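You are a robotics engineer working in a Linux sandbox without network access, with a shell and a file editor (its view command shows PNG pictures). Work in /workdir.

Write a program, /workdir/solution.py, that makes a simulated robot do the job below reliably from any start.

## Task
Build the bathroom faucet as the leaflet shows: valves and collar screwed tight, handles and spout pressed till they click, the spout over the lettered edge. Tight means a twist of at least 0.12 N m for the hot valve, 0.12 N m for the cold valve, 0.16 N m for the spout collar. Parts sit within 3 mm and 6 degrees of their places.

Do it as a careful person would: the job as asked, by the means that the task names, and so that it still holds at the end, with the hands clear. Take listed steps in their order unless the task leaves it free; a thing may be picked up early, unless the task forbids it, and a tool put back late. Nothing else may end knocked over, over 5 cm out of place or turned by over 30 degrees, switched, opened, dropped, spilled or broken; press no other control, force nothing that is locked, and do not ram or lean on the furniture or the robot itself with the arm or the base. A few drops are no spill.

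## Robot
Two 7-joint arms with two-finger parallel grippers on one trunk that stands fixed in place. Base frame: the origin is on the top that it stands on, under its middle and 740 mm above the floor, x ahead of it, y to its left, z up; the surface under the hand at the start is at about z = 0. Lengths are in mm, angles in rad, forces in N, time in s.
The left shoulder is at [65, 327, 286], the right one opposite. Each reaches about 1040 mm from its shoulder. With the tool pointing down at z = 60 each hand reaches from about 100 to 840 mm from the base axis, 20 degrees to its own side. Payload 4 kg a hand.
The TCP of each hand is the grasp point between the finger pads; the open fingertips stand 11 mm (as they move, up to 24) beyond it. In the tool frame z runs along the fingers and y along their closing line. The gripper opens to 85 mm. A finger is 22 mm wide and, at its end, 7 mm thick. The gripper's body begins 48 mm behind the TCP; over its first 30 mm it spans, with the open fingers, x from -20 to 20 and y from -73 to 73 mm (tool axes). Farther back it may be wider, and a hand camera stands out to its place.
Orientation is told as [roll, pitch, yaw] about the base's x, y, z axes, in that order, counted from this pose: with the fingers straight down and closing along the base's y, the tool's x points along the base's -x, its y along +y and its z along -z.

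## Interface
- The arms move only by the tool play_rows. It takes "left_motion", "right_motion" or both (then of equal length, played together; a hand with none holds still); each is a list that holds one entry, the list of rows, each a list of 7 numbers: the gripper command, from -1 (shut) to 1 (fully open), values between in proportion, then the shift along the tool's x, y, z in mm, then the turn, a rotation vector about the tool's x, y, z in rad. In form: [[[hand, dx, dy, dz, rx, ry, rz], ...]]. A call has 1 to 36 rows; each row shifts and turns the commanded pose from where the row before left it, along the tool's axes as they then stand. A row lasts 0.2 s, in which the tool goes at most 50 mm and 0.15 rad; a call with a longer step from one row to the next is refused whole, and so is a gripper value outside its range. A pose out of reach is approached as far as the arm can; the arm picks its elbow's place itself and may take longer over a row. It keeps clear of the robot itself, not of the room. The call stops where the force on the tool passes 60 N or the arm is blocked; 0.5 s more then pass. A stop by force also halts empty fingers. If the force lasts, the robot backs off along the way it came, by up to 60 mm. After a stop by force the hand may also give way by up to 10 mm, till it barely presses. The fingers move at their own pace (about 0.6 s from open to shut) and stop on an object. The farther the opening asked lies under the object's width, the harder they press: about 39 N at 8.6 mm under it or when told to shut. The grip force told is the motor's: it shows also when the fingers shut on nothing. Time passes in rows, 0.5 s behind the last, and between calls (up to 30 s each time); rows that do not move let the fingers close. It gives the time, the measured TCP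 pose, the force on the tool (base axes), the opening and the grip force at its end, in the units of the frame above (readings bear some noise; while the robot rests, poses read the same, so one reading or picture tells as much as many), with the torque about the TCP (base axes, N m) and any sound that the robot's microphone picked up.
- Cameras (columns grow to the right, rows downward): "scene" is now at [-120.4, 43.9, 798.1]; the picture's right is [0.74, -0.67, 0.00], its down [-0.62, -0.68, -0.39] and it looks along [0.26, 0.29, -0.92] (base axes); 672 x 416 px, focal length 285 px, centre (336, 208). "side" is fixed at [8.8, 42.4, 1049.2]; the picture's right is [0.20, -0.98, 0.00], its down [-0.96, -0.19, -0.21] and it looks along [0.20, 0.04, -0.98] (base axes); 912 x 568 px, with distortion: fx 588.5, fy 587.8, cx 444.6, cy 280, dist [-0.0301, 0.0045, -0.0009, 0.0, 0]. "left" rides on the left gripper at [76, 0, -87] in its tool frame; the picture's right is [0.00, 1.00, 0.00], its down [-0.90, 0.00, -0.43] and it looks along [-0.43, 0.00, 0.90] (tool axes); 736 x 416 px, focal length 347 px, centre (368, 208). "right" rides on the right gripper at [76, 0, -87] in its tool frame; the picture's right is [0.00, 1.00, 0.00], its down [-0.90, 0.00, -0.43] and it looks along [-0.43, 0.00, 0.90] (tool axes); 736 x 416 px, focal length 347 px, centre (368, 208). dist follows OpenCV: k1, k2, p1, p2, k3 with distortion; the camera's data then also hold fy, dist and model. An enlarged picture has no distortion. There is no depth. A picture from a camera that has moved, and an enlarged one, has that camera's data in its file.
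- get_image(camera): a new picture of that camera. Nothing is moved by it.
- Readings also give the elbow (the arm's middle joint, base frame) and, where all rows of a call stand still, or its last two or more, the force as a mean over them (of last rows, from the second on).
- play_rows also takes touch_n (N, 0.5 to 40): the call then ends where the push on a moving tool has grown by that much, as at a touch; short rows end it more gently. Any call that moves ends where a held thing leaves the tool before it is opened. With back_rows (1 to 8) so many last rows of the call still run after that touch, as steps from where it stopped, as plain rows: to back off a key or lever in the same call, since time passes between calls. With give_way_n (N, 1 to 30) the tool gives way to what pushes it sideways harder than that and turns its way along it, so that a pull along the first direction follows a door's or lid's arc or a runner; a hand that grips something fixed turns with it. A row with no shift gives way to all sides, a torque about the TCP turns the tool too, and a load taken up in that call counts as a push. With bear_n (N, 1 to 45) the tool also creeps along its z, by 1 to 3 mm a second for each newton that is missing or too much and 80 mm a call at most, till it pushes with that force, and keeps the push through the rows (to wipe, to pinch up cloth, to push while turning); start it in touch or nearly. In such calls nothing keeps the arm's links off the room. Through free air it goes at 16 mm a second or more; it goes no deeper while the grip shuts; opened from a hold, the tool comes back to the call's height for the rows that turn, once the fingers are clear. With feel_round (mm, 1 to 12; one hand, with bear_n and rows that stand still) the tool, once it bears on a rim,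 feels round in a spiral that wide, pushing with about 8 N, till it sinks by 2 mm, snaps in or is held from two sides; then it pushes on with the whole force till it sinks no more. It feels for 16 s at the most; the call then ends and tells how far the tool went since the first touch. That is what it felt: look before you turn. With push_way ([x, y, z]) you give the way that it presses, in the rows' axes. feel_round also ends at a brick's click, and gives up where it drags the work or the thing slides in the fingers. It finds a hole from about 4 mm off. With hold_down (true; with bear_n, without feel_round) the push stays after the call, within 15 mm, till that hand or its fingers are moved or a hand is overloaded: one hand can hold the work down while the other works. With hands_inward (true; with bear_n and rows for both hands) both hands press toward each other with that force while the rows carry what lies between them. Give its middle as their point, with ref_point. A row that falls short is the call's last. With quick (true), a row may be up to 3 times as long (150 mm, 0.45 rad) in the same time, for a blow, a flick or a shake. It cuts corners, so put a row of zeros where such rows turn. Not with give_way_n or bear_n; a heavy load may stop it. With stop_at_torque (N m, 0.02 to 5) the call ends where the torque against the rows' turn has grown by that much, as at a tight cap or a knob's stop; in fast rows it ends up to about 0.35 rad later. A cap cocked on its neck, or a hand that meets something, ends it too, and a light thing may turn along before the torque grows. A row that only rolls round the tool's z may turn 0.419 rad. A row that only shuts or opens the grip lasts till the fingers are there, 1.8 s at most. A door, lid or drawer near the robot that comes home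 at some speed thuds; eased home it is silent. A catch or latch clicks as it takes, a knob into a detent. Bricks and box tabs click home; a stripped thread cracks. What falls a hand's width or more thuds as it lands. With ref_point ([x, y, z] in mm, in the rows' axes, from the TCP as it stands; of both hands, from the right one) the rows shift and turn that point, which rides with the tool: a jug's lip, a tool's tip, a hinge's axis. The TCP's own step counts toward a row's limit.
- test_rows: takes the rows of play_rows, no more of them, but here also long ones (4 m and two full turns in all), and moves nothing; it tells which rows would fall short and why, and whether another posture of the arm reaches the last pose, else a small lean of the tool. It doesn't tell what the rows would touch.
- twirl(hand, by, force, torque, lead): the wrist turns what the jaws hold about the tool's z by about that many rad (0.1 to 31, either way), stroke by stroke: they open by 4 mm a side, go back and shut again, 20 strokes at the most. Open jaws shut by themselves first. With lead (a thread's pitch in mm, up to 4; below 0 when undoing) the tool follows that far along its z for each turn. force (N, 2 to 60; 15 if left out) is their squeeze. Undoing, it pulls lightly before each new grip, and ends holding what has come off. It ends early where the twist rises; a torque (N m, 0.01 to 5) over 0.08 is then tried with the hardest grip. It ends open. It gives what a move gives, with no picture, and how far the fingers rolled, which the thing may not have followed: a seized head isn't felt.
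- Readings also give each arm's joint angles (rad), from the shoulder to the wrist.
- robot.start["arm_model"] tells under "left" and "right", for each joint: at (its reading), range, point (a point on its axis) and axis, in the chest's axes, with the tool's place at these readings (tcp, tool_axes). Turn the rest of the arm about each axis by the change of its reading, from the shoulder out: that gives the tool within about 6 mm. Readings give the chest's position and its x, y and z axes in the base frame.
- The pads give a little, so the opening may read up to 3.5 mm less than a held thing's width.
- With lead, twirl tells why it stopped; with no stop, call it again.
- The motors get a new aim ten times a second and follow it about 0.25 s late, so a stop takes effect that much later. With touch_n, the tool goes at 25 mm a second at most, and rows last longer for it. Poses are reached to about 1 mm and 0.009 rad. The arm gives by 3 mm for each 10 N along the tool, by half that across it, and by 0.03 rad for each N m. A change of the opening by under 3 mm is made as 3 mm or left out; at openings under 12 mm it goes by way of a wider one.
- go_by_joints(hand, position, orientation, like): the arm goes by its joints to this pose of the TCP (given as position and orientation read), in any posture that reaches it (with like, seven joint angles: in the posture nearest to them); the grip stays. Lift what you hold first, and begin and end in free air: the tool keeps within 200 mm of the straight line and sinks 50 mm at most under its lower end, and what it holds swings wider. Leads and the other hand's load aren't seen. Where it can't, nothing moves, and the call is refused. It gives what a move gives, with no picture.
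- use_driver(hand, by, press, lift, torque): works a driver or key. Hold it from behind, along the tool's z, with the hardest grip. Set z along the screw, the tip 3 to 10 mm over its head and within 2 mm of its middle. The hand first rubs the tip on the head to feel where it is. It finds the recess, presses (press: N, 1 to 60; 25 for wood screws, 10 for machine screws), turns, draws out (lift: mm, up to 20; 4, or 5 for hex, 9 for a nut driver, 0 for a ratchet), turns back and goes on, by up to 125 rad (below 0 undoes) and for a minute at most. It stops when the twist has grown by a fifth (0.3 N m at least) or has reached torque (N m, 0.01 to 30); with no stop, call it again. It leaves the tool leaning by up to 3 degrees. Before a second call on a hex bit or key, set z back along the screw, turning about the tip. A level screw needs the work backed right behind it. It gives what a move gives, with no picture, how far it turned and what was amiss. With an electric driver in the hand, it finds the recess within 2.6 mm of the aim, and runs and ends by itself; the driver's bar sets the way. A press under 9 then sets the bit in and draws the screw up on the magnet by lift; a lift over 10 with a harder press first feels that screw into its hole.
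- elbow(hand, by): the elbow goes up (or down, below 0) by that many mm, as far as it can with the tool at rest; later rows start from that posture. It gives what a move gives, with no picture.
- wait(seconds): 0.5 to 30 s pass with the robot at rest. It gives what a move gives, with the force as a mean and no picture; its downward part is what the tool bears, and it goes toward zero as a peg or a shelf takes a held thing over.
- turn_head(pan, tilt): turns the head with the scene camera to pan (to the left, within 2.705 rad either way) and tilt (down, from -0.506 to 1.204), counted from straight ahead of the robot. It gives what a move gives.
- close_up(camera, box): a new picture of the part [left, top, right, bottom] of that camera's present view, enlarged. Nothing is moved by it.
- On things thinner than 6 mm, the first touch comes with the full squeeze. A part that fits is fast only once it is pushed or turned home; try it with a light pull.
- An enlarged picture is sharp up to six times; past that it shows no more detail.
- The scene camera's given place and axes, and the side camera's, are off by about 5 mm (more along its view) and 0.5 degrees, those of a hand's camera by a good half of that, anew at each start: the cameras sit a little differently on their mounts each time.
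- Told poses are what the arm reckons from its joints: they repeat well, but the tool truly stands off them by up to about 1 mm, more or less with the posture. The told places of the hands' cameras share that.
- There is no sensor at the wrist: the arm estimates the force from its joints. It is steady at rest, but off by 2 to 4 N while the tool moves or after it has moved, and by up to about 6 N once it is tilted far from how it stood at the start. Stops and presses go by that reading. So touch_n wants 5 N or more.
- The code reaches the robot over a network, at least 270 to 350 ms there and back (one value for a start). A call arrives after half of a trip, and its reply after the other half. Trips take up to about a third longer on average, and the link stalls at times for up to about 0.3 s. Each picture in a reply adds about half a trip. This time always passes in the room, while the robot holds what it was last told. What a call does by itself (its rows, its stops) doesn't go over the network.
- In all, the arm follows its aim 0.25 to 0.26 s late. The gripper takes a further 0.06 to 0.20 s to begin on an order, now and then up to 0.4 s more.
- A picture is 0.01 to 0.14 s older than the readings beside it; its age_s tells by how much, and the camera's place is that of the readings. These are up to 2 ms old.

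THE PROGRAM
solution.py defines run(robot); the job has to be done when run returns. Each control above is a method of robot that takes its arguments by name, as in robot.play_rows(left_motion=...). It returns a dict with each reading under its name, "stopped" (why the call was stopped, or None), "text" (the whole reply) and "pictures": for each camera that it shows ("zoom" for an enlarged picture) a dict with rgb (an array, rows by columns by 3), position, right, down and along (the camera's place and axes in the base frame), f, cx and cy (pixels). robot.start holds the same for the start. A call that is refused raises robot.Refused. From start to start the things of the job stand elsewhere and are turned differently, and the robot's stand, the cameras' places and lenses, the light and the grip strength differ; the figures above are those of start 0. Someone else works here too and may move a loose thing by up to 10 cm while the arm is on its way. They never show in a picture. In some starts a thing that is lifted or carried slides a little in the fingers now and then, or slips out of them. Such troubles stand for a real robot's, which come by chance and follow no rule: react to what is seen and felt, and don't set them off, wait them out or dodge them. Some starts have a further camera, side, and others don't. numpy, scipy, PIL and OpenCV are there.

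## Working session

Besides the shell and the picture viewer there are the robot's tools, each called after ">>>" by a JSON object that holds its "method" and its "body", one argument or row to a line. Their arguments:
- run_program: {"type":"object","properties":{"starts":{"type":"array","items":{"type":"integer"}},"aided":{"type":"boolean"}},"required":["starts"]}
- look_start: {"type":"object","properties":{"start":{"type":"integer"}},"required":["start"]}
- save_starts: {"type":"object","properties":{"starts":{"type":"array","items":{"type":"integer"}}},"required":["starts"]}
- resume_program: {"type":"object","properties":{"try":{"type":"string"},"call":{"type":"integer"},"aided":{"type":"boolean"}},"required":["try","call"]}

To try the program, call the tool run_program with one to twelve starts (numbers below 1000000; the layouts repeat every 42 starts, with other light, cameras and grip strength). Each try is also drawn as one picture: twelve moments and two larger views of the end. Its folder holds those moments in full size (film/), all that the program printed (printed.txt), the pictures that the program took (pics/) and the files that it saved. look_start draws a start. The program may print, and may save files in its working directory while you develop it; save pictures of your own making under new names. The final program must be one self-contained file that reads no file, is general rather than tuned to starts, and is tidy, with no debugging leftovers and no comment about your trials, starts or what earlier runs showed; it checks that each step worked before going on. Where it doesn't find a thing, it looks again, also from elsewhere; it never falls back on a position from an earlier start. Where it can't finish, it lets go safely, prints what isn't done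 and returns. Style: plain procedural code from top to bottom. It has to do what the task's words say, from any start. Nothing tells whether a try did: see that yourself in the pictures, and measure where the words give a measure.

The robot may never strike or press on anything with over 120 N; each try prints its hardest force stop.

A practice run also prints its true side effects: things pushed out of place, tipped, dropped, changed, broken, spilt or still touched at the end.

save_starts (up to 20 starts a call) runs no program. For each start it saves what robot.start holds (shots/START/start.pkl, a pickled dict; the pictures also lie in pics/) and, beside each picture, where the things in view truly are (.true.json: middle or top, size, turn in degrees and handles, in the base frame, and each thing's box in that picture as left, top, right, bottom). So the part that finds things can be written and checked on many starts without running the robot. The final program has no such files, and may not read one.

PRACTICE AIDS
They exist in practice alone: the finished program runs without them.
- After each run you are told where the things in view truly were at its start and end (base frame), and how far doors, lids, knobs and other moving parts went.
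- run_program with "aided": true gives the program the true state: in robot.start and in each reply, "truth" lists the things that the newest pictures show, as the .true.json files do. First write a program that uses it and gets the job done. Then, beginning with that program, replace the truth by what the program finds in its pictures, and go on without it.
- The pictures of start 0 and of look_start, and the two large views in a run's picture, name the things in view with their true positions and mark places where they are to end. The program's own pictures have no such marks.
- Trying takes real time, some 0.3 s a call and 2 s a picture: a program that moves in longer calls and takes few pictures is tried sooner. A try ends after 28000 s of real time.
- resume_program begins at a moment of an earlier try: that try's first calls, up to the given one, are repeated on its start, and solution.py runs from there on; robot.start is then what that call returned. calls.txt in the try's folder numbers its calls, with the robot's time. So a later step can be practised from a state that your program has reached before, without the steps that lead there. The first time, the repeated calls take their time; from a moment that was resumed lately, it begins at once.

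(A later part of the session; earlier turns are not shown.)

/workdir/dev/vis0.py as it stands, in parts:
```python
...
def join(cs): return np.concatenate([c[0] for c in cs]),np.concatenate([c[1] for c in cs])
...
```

View /workdir/runs/049_start316/film.png

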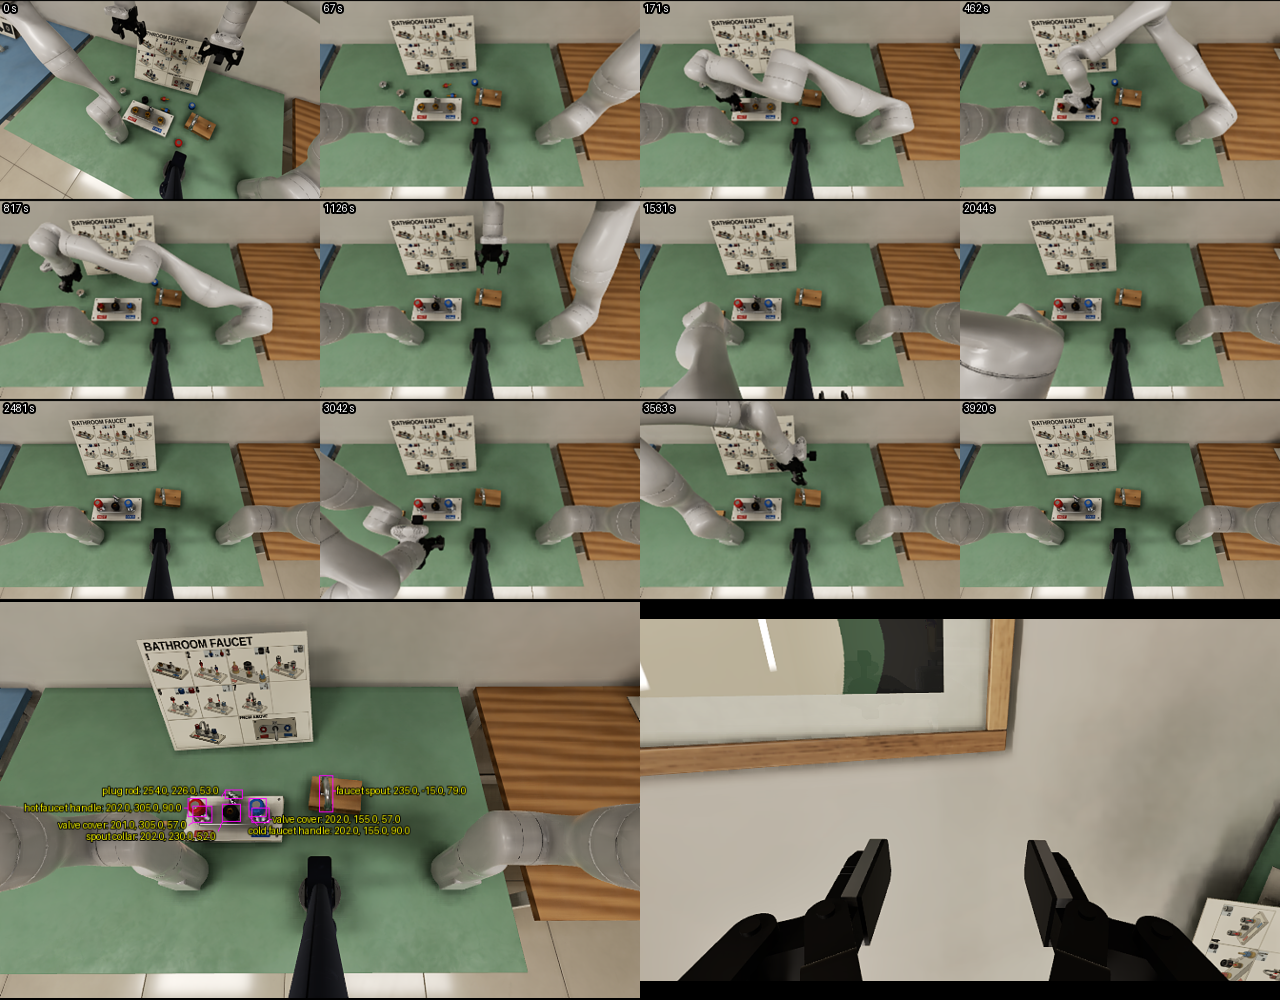

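```bash
cd /workdir; python3 - <<'E'
import re
L={'get_image':'I','close_up':'c','go_by_joints':'j','turn_head':'h','play_rows':'.','test_rows':'t','twirl':'T','wait':'w','elbow':'e'}
for s in [297,298,335,301,304,307,310,313,316,319,324,331]:
    rows=[l.split() for l in open(f'runs/049_start{s}/calls.txt')]
    p=''.join(L.get(r[3],'?') for r in rows)
    print(s,len(rows))
    for i in range(0,min(len(p),700),100): print('  ',i+1,p[i:i+100])
E
```

```text
297 601
   1 IcjjhIchIccccccccccccjjcjcjcjcjjjjcjcjcjcjc.jjjIc.jIc......j.....jjjjIc......jjjcc.....c.jjjjjc..T.T
   101 .T.T.T.T.T.T.T.T.T.T.T.c.jjjjjjIc......jjj.....jIc......jjjjcc.....c.jjjc..T.T.T.T.T.T.T.T.T.T.T.T.T
   201 .T.T.c.jjjjIc......jjjcc.....c.jc..T.T.T.T.T.T.T.T.T.T.T.T.T.T.c.jjjjIc......jjcc.....c.jIc......jjc
   301 c.....c.jIc......jjcc.....c.jc......c.jjIc......jjjcc.....c.jc......c.jjjIc......jjjcc.....cjc.jjIc.
   401 .....jjjccc....jccc....jccc....jccc....jccc....jccc....jccc....jccc....jccc....jccc....jccc....jccc.
   501 ...jccc....jccc....jccc....jccc....jccc....jccc....jccc....jccc....jcc....jcc.....c.jcc.........cjcj
   601 j
298 390
   1 IcjjhIchIccccccccccccjjcjcjcjcjjjjcjcjcjcjc.jjIc......jjjjcc.....c.jjc..T.T.T.T.T.T.T.T.T.T.T.T.T.T.
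   101 c.jjjjIc......jjcc.....c.jjjjc..T.T.T.T.T.T.T.T.T.T.T.T.T.c.jjjjIc......jjcc.....c.jjjjc..T.T.T.T.T.
   201 T.T.T.T.T.T.T.T.c.jjjIc......jjcc.....c.jIc......jjcc.....c.jjIc......jjcc.....c.jc.......c.jjjIc...
   301 ...jjjcc.....c.jc......c.jjjIc......jjjcc.....cjc.jjjjIc......jjcc.....c.jcc.........cjcjj
335 406
   1 IcjjjhIchIcccjjcjcjcjcjjjjcjcjcjc.jjjjIc......jjjjcc.....c.jjjc..T.T.T.T.T.T.T.T.T.T.T.T.T.T.T.c.jIc
   101 ........Ic.jIc......jj.....jIc......jjjcc.....c.jjjc..T.T.T.T.T.T.T.T.T.T.T.T.T.c.jIc......jjcc.....
   201 c.jjjjc..T.T.T.T.T.T.T.T.T.T.T.T.T.c.jjIc.jIc......jjcc.....c.jIc......jjcc.....c.jIc......jjcc.....
   301 c.jc.......c.jjjIc......jjcc.....c.jc......c.jjjIc......jcc.....cjc.jIc......jjjcc.....c.jcc........
   401 .cjcjj
301 423
   1 IcjjhIchIcccccccccjjcjcjcjcjjjjcjcjcjcjjjjIjjIjIjIjI.jjjjIc......jjcc.....c.jjjc..T.T.T.T.T.T.T.T.T.
   101 T.T.T.T.cjjhIcccccccccjjIjIjIjI.jIc.jIc......jjjccjccjjcc...jjc.jjjjc..T.T.T.T.T.T.T.T.T.T.T.T.T.T.T
   201 .c.jjIc......jjcc.....c.jc..T.T.T.T.T.T.T.T.T.T.T.T.T.c.jjIc......jjcc.....c.jIc......jjcc.....c.jIc
   301 ......jjcc.....c.jc......c.jjjIc......jjcc.....c.jc......c.jjjjIc......jjjcc.....cjc.jjIc......jjjcc
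   401 .....c.jcc........cjcjj
304 395
   1 IcjjjhIchIcjjcjcjcjcjjjjcjcjcjc.jjjjIc.jIc......jjjcc.....c.jjjjc..T.T.T.T.T.T.T.T.T.T.T.T.T.T.c.jjI
   101 c........Ic.jjjjjIc......jjjcc.....c.jjjjc..T.T.T.T.T.T.T.T.T.T.T.T.T.T.c.jIc......jjcc.....c.jc..T.
   201 T.T.T.T.T.T.T.T.T.T.T.T.c.jjIc......jjcc.....c.jIc......jjcc.....c.jjjjIc......jjjcc.....c.jjjjc....
   301 ..c.jIc......jjcc.....c.jc.......c.jjjIc......jcc.....cjc.jIc......jjcc.....c.jcc.........cjcjj
307 365
   1 IcjjhIchIcjjcjcjcjcjjjjcjcjcjc.jjIc......jjjjcc.....c.jjc..T.T.T.T.T.T.T.T.T.T.T.T.T.T.c.jjjjIc.....
   101 .jjcc.....c.jjjc..T.T.T.T.T.T.T.T.T.T.T.T.T.c.jIc......jjcc.....c.jc..T.T.T.T.T.T.T.T.T.T.T.T.T.c.jj
   201 jjIc......jjcc.....c.jIc......jcc.....c.jIc......jjjcc.....c.jc......c.jjjjIc......jjcc.....c.jc....
   301 ..c.jjjIc......jcc.....cjc.jIc......jjjcc.....c.jcc.........cjcjj
310 428
   1 IcjjjhIchIccccjjcjcjcjcjjjjcjcjcjc.jjjjIc......jj.....jjjjIc......jjcc.....c.jjjjc..T.T.T.T.T.T.T.T.
   101 T.T.T.T.T.c.jjjjIc......jjjj.....jjjjIc......jjcc.....c.jjjc..T.T.T.T.T.T.T.T.T.T.T.T.T.c.jjjjIc....
   201 ..jjcc.....c.jjjjc..T.T.T.T.T.T.T.T.T.T.T.T.T.c.jjjjIc......jjcc.....c.jIc......jjcc.....c.jjjjjIc..
   301 ....jjcc....jcc........c.jc......c.jjjIc......jjcc.....c.jc.......c.jjIc......jjcc.....cjc.jjIc.....
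   401 .jjcc.....c.jcc........cjcjj
313 435
   1 IcjjjhIchIcjjcjcjcjcjjjjcjcjcjc.jIc......j.....jjIc......jjjjcc.....c.jjc..T.T.T.T.T.T.T.T.T.T.T.T.T
   101 .T.T.T.c.jjjIc......jj.....jIc.jIc........Ic.jjIc......jjcc.....c.jjc..T.T.T.T.T.T.T.T.T.T.T.T.T.T.T
   201 .c.jjjjIc......jjjcc.....c.jjjjc..T.T.T.T.T.T.T.T.T.T.T.T.T.T.c.jjjjIc......jjcc.....c.jIc......jjcc
   301 .....c.jjjjIc......jjjcc.....c.jc......c.jIc......jjjcc.....c.jc.......c.jjIc......jjjcc.....cjc.jjI
   401 c......jjcc.....c.jcc.........cjcjj
316 1059
   1 IcjjhIchIcjjcjcjcjcjjjjcjcjcjjc.jjIc......jjcc.....c.jjc..T.T.T.T.T.T.T.T.T.T.T.T.T.T.c.jjjIc......j
   101 j.....jjIc......jjjcc.....c.jjjc..T.T.T.T.T.T.T.T.T.T.T.T.T.T.T.c.jjjIc......jjcc.....c.jc..T.T.T.T.
   201 T.T.T.T.T.T.T.T.T.c.jjjIc......jjcc.....c.jjjjIc......jjcc.....c.jjjjIc......jjcc....jcc.....c.jc...
   301 ....c.jjIc......jjcc.....c.jc......c.jjjIc......jjjcc.....cjcjcjjcjjcjcjjcjcIjcI.jIcjjjcjcjjcjcIjcI.
   401 jIcjcjcjcjc.jIc.jIc.jIcjcjjcjjjjcjcIjcIjcIjcIjjhIcccccccccjjIjjIjjjIjIjjjjjjjjjIjjjjjjjjjjjjIjI.jIcj
   501 cIjcIjcI.jjjjIcjcjcjcjcIjcI.jIcjcjcjcjcIjcjcjjjjcjjjjcjc.jIcjcjcjcjcIjcIjcIjcIjjhIcccccccccjjIjjIjjI
   601 jIjjjjjjjjjjI.jjj.jjIcjcIjjjjcIjcIjjjjcIjjhIc.jjIcjjjjjcIjcIjcIjcIjjhIcccccccccccjjIjI.jjjjIcjcjcjcj
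319 406
   1 IcjjjhIchIcccccjjcjcjcjcjjjjcjcjcjc.jjjjIc......jjcc.....c.jjjjc..T.T.T.T.T.T.T.T.T.T.T.T.T.T.T.c.jI
   101 c......jj.....jjIc......jjjjcc.....c.jjjc..T.T.T.T.T.T.T.T.T.T.T.T.T.c.jjjjIc......jjcc.....c.jjjjc.
   201 .T.T.T.T.T.T.T.T.T.T.T.T.T.c.jjjjIc......jjcc.....c.jjjjIc......jjcc.....c.jIc......jjcc.....c.jc...
   301 ....c.jjIc......jjcc.....c.jc........c.jjIc......jcc.....cjc.jjIc......jjcc....jcc.....c.jcc........
   401 .cjcjj
324 446
   1 IcjjhIchIccccjjcjcjcjcjjjjcjcjcjc.jjjjIc......j.....jjjjIc......jjjjcc....jcc.......jcc.....c.jjjc..
   101 T.T.T.T.T.T.T.T.T.T.T.T.T.T.T.c.jjIc........Ic.jIc......jjjcc.....c.jjjjc..T.T.T.T.T.T.T.T.T.T.T.T.T
   201 .c.jjc..T.T.c.jjjjIc......jjcc.....c.jjjjc..T.T.T.T.T.T.T.T.T.T.T.T.T.c.jjjjjIc......jjcc.....c.jjjj
   301 Ic......jjcc.....c.jIc......jjcc.....c.jc......c.jIc......jjcc.....c.jc.......c.jjjjIc......jjcc....
   401 .cjc.jjjjIc......jjjcc.....c.jcc.........cjcjj
331 432
   1 IcjjhIchIcccccccccjjcjcjcjcjjjjcjcjcjcjjjjI.jIc......jjcc.....c.jjjjc..T.T.T.T.T.T.T.T.T.T.T.T.T.c.j
   101 jjjIc......jj.....jjjjjIc......jjjcc.....c.jjc..T.T.T.T.T.T.T.T.T.T.T.T.T.c.jjIcjjjc.jjjIc......jj..
   201 ...jIc......jjjcc.....c.jc..T.T.T.T.T.T.T.T.T.T.T.T.T.c.jjjjIc......jjcc.....c.jIc......jjcc.....c.j
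   301 jjjIc......jjjcc.....c.jc.......c.jjjjIc......jjjcc.....c.jjjjc......c.jjIc......jjcc.....cjc.jjIc..
   401 ....jjcc.....c.jcc.........cjcjj
```

```bash
cd /workdir; cat src/60_work.py
```

```text
# ---------------------------------------------------------------- handling the parts

def withdraw(hand, by=HOVER):
    glide(hand, backed(S.aim[hand], by))


def lose(name, where):
    """Note that a part has left the jaws or its place, and may lie anyhow."""
    S.things.pop(name, None)
    S.held, S.last_seen[name] = None, where
    S.toppled.add(name)


def check_load():
    """Make sure that the part is still between the jaws."""
    held = S.held
    if opening(held.hand) < held.grip.width - 7:
        lose(held.name, tool_pose(held.hand)[:3, 3])
        raise Trouble(f"the {held.name} has slipped out")


def come_down(hand, goal):
    """Bring the tool gently to a pose along its own axis; tells whether it got there."""
    glide(hand, backed(goal, 32), touch_n=15)
    glide(hand, goal, touch_n=10)
    return gap(tool_pose(hand), goal)[0] < 4


def go_over(name, way, width):
    """Bring a hand over a loose part and look at it again; tells whether it lies about as it did."""
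    planned, hand = S.things[name], way.hand
    spare = tool_clearance(way.above[None], hand_balls(width), surroundings(hand, name))[0]
    set_opening(hand, width + np.clip(spare, 0, 15))
    go(way)
    return (look_closer(hand, name) and angle_between(S.things[name][:3, 2], planned[:3, 2]) < 0.3
            and np.linalg.norm(middle_of(name, S.things[name]) - middle_of(name, planned)) < 25)


def take(name, way):
    """Go over the part, look again, grip it and lift it; tells whether it lay as the pick was planned."""
    pick, hand = way.pick, way.pick.hand
    if not go_over(name, pick, pick.grip.width + JAW_ROOM):
        return False
    pose = S.things[name]
    grip, bar = holds(name, pose)[:pick.hold + 1][-1]
    closing = max((c for group in closings(name, bar) for c in group), key=lambda c: c @ pick.at[:3, 1])
    grasp = grasp_of(grip, bar, closing, pick.lean)
    say("  seen", ps(pose), "off", np.array(gap(grasp, pick.at)))  # DEBUG
    if gap(grasp, pick.at)[1] > 0.3 or not best_posture(
            hand, [backed(grasp), grasp], hand_balls(pick.grip.width + JAW_ROOM - 2), surroundings(hand, name)):
        return False
    set_opening(hand, pick.grip.width + JAW_ROOM)
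    glide(hand, backed(grasp))
    if come_down(hand, grasp):
        set_opening(hand, 0)
        if -5 < opening(hand) - pick.grip.width < 2.5:
            aside = apply(inverse(tool_pose(hand)) @ bar, Z * grip.height)[1]
            S.held = SimpleNamespace(hand=hand, name=name, grip=grip, rests=way.rests,
                                     in_tool=in_grasp(name, pose, tool_pose(hand) @ frame(Y * aside)))
            del S.things[name]
            glide(hand, moved(S.aim[hand], Z * lift_for(name)))
            check_load()
            return True
        set_opening(hand, pick.grip.width + JAW_ROOM)
    withdraw(hand)
    S.misses.append((name, middle_of(name, pose)))
    lose(name, middle_of(name, pose))
    raise Trouble(f"the jaws missed the {name}")


def let_go():
    """Open the jaws a little and draw the hand back."""
    held, S.held = S.held, None
    S.things[held.name] = tool_pose(held.hand) @ held.in_tool
    S.last_seen[held.name] = middle_of(held.name, S.things[held.name])
    set_opening(held.hand, held.grip.width + JAW_ROOM)
    withdraw(held.hand)


def lower(tool, margin, beyond):
    """Lower the held part from a little above this tool pose till it touches; gives how high it stayed."""
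    hand = S.held.hand
    glide(hand, moved(tool, Z * margin))
    check_load()
    glide(hand, moved(tool, -Z * beyond), touch_n=6)
    check_load()
    return tool_pose(hand)[2, 3] - tool[2, 3]


def put_aside(choices):
    """Put the held part down on the table, at the first of the rests that the arm can get to."""
    held = S.held
    for poses in choices:
        place = set_down(held.name, held, moved(np.array(poses), 5 * Z), 40)
        if place:
            go(place)
            lower(place.at, 10, 9)
            S.toppled.add(held.name)
            return let_go()
    raise Trouble(f"there is no place to put the {held.name} down")


def insert(name):
    """Bring the held part into its place till it rests, and let go; tells whether it went in.

    The spout is let go just short of its catch, as it no longer turns once it has clicked."""
    held, heights, beyond = S.held, SEATS[name], -3 if name == "spout" else 8
    hand, depth, place = held.hand, heights.entry - heights.rest, None
    for attempt in range(5):
        poses, rise = seat_poses(name)
        place = place or set_down(name, held, poses, rise)
        if not place:
            return False
        go(place)
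        check_load()
        sight_load(attempt > 1)
        sight_plate(hand, name)
        tool = min(np.array(seat_poses(name)[0]) @ inverse(held.in_tool), key=lambda pose: gap(pose, place.at)[1])
        if gap(tool, place.at)[1] > 0.12:
            place = None
            continue
        glide(hand, moved(tool, Z * rise))
        high = lower(tool, depth + 5, beyond)
        say("  lowered", round(high, 1), force(hand))  # DEBUG
        if high > min(depth / 2, 6) and attempt and abs(high - depth) < 4:
            play(hand, [[-1, 0, 0, 0, 0, 0, 0]] * 2, bear_n=8, feel_round=4, push_way=(-S.aim[hand][2, :3]).tolist())
            check_load()
            say("  felt", extra(S.now))  # DEBUG
            high = S.aim[hand][2, 3] - tool[2, 3]
            high = lower(moved(S.aim[hand], -Z * high), high + 1, beyond)
        if -6 < high <= min(depth / 2, 6):
            let_go()
            return True
        glide(hand, moved(S.aim[hand], Z * (rise - high)))
        check_load()
    return False


def drag(name):
    """Slide a part that the jaws can't get at toward free table, with the shut fingertips on its top."""
    def top():
        points = apply(S.things[name], (0, 0, GRIPS[kind_of(name)].height)) + np.outer(np.arange(40), Z)
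        return points[distance(solids_of(name, S.things[name]), points) <= 0][-1]

    point = top()
    for shift, aside, lean in itertools.product(drag_shifts(name, S.things[name])[:6], (0, 5), (0, 0.3, 0.6)):
        axes = [rot(Z * a) @ TOOL_DOWN @ rot(Y * s * lean) for a in TURNS[::2] for s in {1, -1 if lean else 1}]
        tools = [frame(point + each @ (0, aside, -fingertip(0)), each) for each in axes]
        way = either_hand(name, [[backed(tool), tool, moved(tool, shift)] for tool in tools], hand_balls(2))
        if way:
            break
    else:
        lose(name, point)
        raise Trouble(f"no hand can get at the {name}")
    hand = way.hand
    say("  drag", hand, shift, lean, aside)  # DEBUG
    if not go_over(name, way, 45):
        return
    at = moved(way.at, top() - point)
    if not best_posture(hand, [backed(at), at], hand_balls(0), surroundings(hand, name)):
        return
    set_opening(hand, 0)
    glide(hand, backed(at))
    if come_down(hand, backed(at, 14)):
        glide(hand, backed(at, -6), touch_n=6)
        glide(hand, moved(S.aim[hand], shift), step=4, bear_n=7, give_way_n=15)
        S.things[name] = moved(S.things[name], 0.7 * shift)
    withdraw(hand)
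    set_opening(hand, 50)
    look_closer(hand, name)


def fetch(name):
    """One go at taking the part, so that it can go to its place or else to a better rest."""
    pose = locate(name)
    if in_place(name):
        return
    first, second = (way_by_rest, straight_way) if misses_at(name, pose) else (straight_way, way_by_rest)
    way = first(name, pose) or second(name, pose)
    say(name, ps(pose), way and (way.pick.hand, way.pick.lean, not way.rests))  # DEBUG
    if way:
        take(name, way)
    else:
        drag(name)


def deliver(name):
    """Bring the held part to its place; where that can't be done, put it down to take it anew."""
    held = S.held
    check_load()
    if not held.rests and insert(name):
        sight_seat(held.hand, name)
    else:
        put_aside(itertools.chain(held.rests, rests(name)))


def stand_over(name, paths, width):
    """Bring a hand over the part in its place; gives the hand and its path, laid on the plate as seen from there."""
    before = S.things["plate"]
    way = either_hand(name, paths, hand_balls(width))
    if not way:
        return None
    set_opening(way.hand, width)
    go(way)
    sight_plate(way.hand, name)
    way.path = S.things["plate"] @ inverse(before) @ way.path
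    return way


def screw(name):
    """Turn a valve or the collar in, stroke by stroke, till the twist is there twice running."""
    heights, grip, pitch = SEATS[name], GRIPS[kind_of(name)], PITCHES[kind_of(name)]
    home = seat(name, heights.home + 4)
    tools = [grasp_of(grip, home, rot(Z * a) @ home[:3, 1], 0) for a in TURNS]
    for steps in (8, 4, 2) if kind_of(name) == "valve" else (8, 6, 4, 2):
        paths = [[backed(tool, 50)] + [tool @ flat(0, 0, a) for a in TURNS[:steps + 1]] for tool in tools]
        way = stand_over(name, paths, grip.width + 17)
        if way:
            break
    else:
        raise Trouble(f"no hand can turn the {name}")
    hand, bottom, stops = way.hand, way.path[1], 0
    rise = np.clip(S.things[name][2, 3] - heights.home, 0, heights.rest - heights.home + 1)
    say("screw", hand, steps, rise)  # DEBUG
    if not come_down(hand, backed(bottom, rise)):
        withdraw(hand, 45)
        raise Trouble(f"the jaws can't get round the {name}")
    for _ in range(int(45 / TURNS[steps])):
        lead = pitch if rise > 0 else 0.01
        reply = call("twirl", hand=hand, by=float(TURNS[steps]), force=15, torque=TWIST, lead=lead)
        rise = max(rise - pitch * abs(reply.get("fingers rolled", 0)) / (2 * math.pi), 0)
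        S.aim[hand], S.grip[hand] = tool_pose(hand), 2 * opening(hand) / FULL_WIDTH - 1
        say("   ", round(tool_pose(hand)[2, 3] - bottom[2, 3], 1), round(rise, 1), opening(hand), force(hand), reply.get("fingers rolled"), extra(reply), quiet=True)  # DEBUG
        stops = stops + 1 if "twist" in reply["text"] else 0
        tight = stops > (1 if abs(reply.get("fingers rolled", 0)) < 0.3 else 3)
        if tight or "hold nothing" in reply["text"]:
            break
        roll = rotvec(S.aim[hand][:3, :3].T @ bottom[:3, :3])[2]
        rows = [[S.grip[hand], 0, 0, 0, 0, 0, roll / 6]] * 6
        change = inverse(S.aim[hand] @ flat(0, 0, roll)) @ backed(bottom, rise)
        play(hand, rows + [[S.grip[hand], *change[:3, 3].tolist(), *rotvec(change[:3, :3]).tolist()]])
    withdraw(hand, 50)
    found = sight_seat(hand, name)
    say("  stops", stops, _)  # DEBUG
    return tight and found is not None and abs(found[2, 3] - heights.home) < 2.2


def press(hand):
    """Bear down ever harder till a click is heard."""
    still = [[-1, 0, 0, 0, 0, 0, 0]] * 8
    for push in (14, 24, 34, 45):
        if not S.clicked:
            play(hand, still, bear_n=push, give_way_n=2)
            say("    press", push, force(hand), S.now[hand + "_position"], extra(S.now))  # DEBUG
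    for _ in range(3):
        if not S.clicked:
            play(hand, [[-1, 0, 0, 1.2, 0, 0, 0]] + still[:2])
            say("    more", force(hand), S.now[hand + "_position"], extra(S.now))  # DEBUG


def press_handle(name):
    """Press a handle home with the shut fingertips."""
    top = seat(name, SEATS[name].home + SOLIDS["handle"][0][3] + fingertip(0))
    tools = [top @ frame(axes=rot(Z * a) @ TOOL_DOWN) for a in TURNS]
    way = stand_over(name, [[backed(tool, 20), tool] for tool in tools], 0)
    if not way:
        raise Trouble(f"no hand can press the {name}")
    glide(way.hand, backed(way.path[1], 10))
    glide(way.hand, way.path[1], touch_n=6)
    press(way.hand)
    withdraw(way.hand, 30)
    set_opening(way.hand, 60)
    sight_seat(way.hand, name)


def spout_askew():
    """By how much the spout was last seen to be turned away from the lettered edge."""
    return wrap(heading(S.things["spout"][:3, 0]) - heading(-S.things["plate"][:3, 0]))


def press_spout():
    """Turn the spout over the lettered edge and press it home; if it has clicked in askew, pull it up first."""
    goal, askew, width = seat("spout", SEATS["spout"].rest), spout_askew(), GRIPS["spout"].width + JAW_ROOM + 8
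    tools = [backed(grasp_of(GRIPS["spout"], goal, s * goal[:3, 1], 0), 16) for s in (1, -1)]
    paths = [[backed(tool @ flat(0, 0, -askew), 55), tool @ flat(0, 0, -askew), tool] for tool in tools]
    way = stand_over("spout", paths, width)
    if not way:
        raise Trouble("no hand can press the spout")
    hand, square = way.hand, way.path[2]
    seated(hand, "spout")
    grasp = square @ flat(0, 0, -spout_askew())
    if come_down(hand, grasp):
        set_opening(hand, 0)
        if S.clicked:
            glide(hand, backed(grasp, 15), backed(square, 15), step=2, turn=0.05)
            say("    pulled", force(hand), S.now[hand + "_ft_torque"], extra(S.now))  # DEBUG
            S.clicked = False
        glide(hand, square, step=2, turn=0.05)
        say("    turned", round(askew, 3), force(hand), S.now[hand + "_ft_torque"], extra(S.now))  # DEBUG
        press(hand)
        glide(hand, backed(tool_pose(hand), 1))
        set_opening(hand, width)
    withdraw(hand, 55)
    sight_seat(hand, "spout")


def fasten(name):
    """Finish a part that rests in its place; tells whether it is done."""
    kind = kind_of(name)
    if kind in PITCHES:
        return screw(name)
    if kind == "spout":
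        if not S.clicked or abs(spout_askew()) > ASKEW:
            press_spout()
        return in_place(name) and S.clicked and abs(spout_askew()) <= ASKEW
    if kind == "handle" and not S.clicked:
        press_handle(name)
    if kind == "rod":
        sight_seat(None, name)
    return in_place(name) and (S.clicked or kind != "handle")


def in_place(name):
    """Whether the part was last seen standing in its place."""
    if name not in S.things:
        return False
    found, heights = inverse(S.things["plate"]) @ S.things[name], SEATS[name]
    return (math.hypot(found[0, 3] - heights.x, found[1, 3] - heights.y) < 5 and found[2, 2] > 0.98
            and heights.home - 7 < found[2, 3] < heights.rest + 4)


def install(name):
    """Bring a part to its place and fasten it, going on from whatever happens to it on the way."""
    S.clicked, last = False, "it is not fast"
    for attempt in range(30):
        S.chance = np.clip(0.25 * (attempt - 2), 0, 2)
        try:
            if not S.held and not in_place(name):
                fetch(name)
            if S.held:
                S.clicked = False
                deliver(name)
            if in_place(name) and fasten(name):
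                return
        except (Trouble, S.robot.Refused) as trouble:
            last = trouble
            say("TROUBLE", name, trouble)  # DEBUG
    raise Trouble(f"the {name} could not be fitted ({last})")


def clear_hands():
    """Put down what is still held and take the arms away."""
    if S.held:
        with contextlib.suppress(Trouble, S.robot.Refused):
            put_aside(rests(S.held.name))
    if S.held:
        tool = S.aim[S.held.hand]
        glide(S.held.hand, moved(tool, -Z * tool[2, 3]), touch_n=6)
        let_go()
    for hand in HANDS if "wall" in S.things else ():
        with contextlib.suppress(Trouble, S.robot.Refused):
            park(hand)


def run(robot):
    begin(robot)
    try:
        survey()
        say("survey", missing(), S.table.ravel())  # DEBUG
        for name in PARTS:
            install(name)
            S.done.append(name)
        if sight_seat(None, "rod") is None:
            S.done.remove("rod")
            install("rod")
        print("The faucet is built.")
    except (Trouble, robot.Refused) as trouble:
        print(f"Stopped: {trouble}. Not done: {', '.join(name for name in PARTS if name not in S.done)}.")
    clear_hands()
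```

```bash
cd /workdir; sed -n 340,380p runs/049_start316/calls.txt | tr '\n' ';'; echo; ls runs/049_start316/pics | grep png | awk -F_ '$1>=340 && $1<=385' | tr '\n' ' '; cat dev/mont.py; P=runs/049_start316/pics; python3 dev/mont.py view/m316.png 4 400 $(ls $P/*.png | awk -F/ '{split($NF,a,"_"); if (a[1]>=340 && a[1]<=378) print}')
```

```text
340 1018.2 s go_by_joints;341 1018.7 s get_image;342 1019.9 s close_up;343 1021.6 s play_rows;344 1022.7 s play_rows;345 1024.8 s play_rows;346 1027.1 s play_rows;347 1028.4 s play_rows;348 1029.7 s play_rows;349 1032.2 s go_by_joints;350 1035.9 s go_by_joints;351 1037.7 s go_by_joints;352 1038.1 s close_up;353 1039.0 s close_up;354 1040.4 s play_rows;355 1041.5 s play_rows;356 1044.4 s play_rows;357 1045.9 s play_rows;358 1047.2 s play_rows;359 1047.5 s close_up;360 1050.8 s go_by_joints;361 1051.1 s close_up;362 1056.3 s go_by_joints;363 1056.7 s close_up;364 1059.5 s go_by_joints;365 1062.9 s go_by_joints;366 1063.3 s close_up;367 1067.1 s go_by_joints;368 1070.1 s go_by_joints;369 1070.5 s close_up;370 1078.5 s go_by_joints;371 1078.9 s close_up;372 1087.8 s go_by_joints;373 1089.6 s go_by_joints;374 1090.0 s close_up;375 1092.5 s go_by_joints;376 1093.0 s close_up;377 1100.4 s get_image;378 1111.2 s go_by_joints;379 1111.6 s close_up;380 1118.0 s get_image;
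343_zoom.png 346_zoom.png 355_zoom.png 359_right.png 360_zoom.png 369_zoom.png 370_zoom.png 376_zoom.png 379_zoom.png import sys,cv2,numpy as np
def mont(ims,cols,w=None,labels=None):
    if w: ims=[cv2.resize(i,(w,int(i.shape[0]*w/i.shape[1])),interpolation=cv2.INTER_AREA if w<i.shape[1] else cv2.INTER_CUBIC) for i in ims]
    H=max(i.shape[0] for i in ims);W=max(i.shape[1] for i in ims)
    rows=(len(ims)+cols-1)//cols
    o=np.zeros((rows*H,cols*W,3),np.uint8)
    for k,i in enumerate(ims):
        r,c=divmod(k,cols);o[r*H:r*H+i.shape[0],c*W:c*W+i.shape[1]]=i
        if labels: cv2.putText(o,str(labels[k]),(c*W+4,r*H+16),0,0.5,(0,255,255),1,cv2.LINE_AA)
    return o
if __name__=='__main__':
    out,cols,w=sys.argv[1],int(sys.argv[2]),int(sys.argv[3])
    fs=sys.argv[4:]
    cv2.imwrite(out,mont([cv2.imread(f) for f in fs],cols,w or None,[f[-28:] for f in fs]))
```

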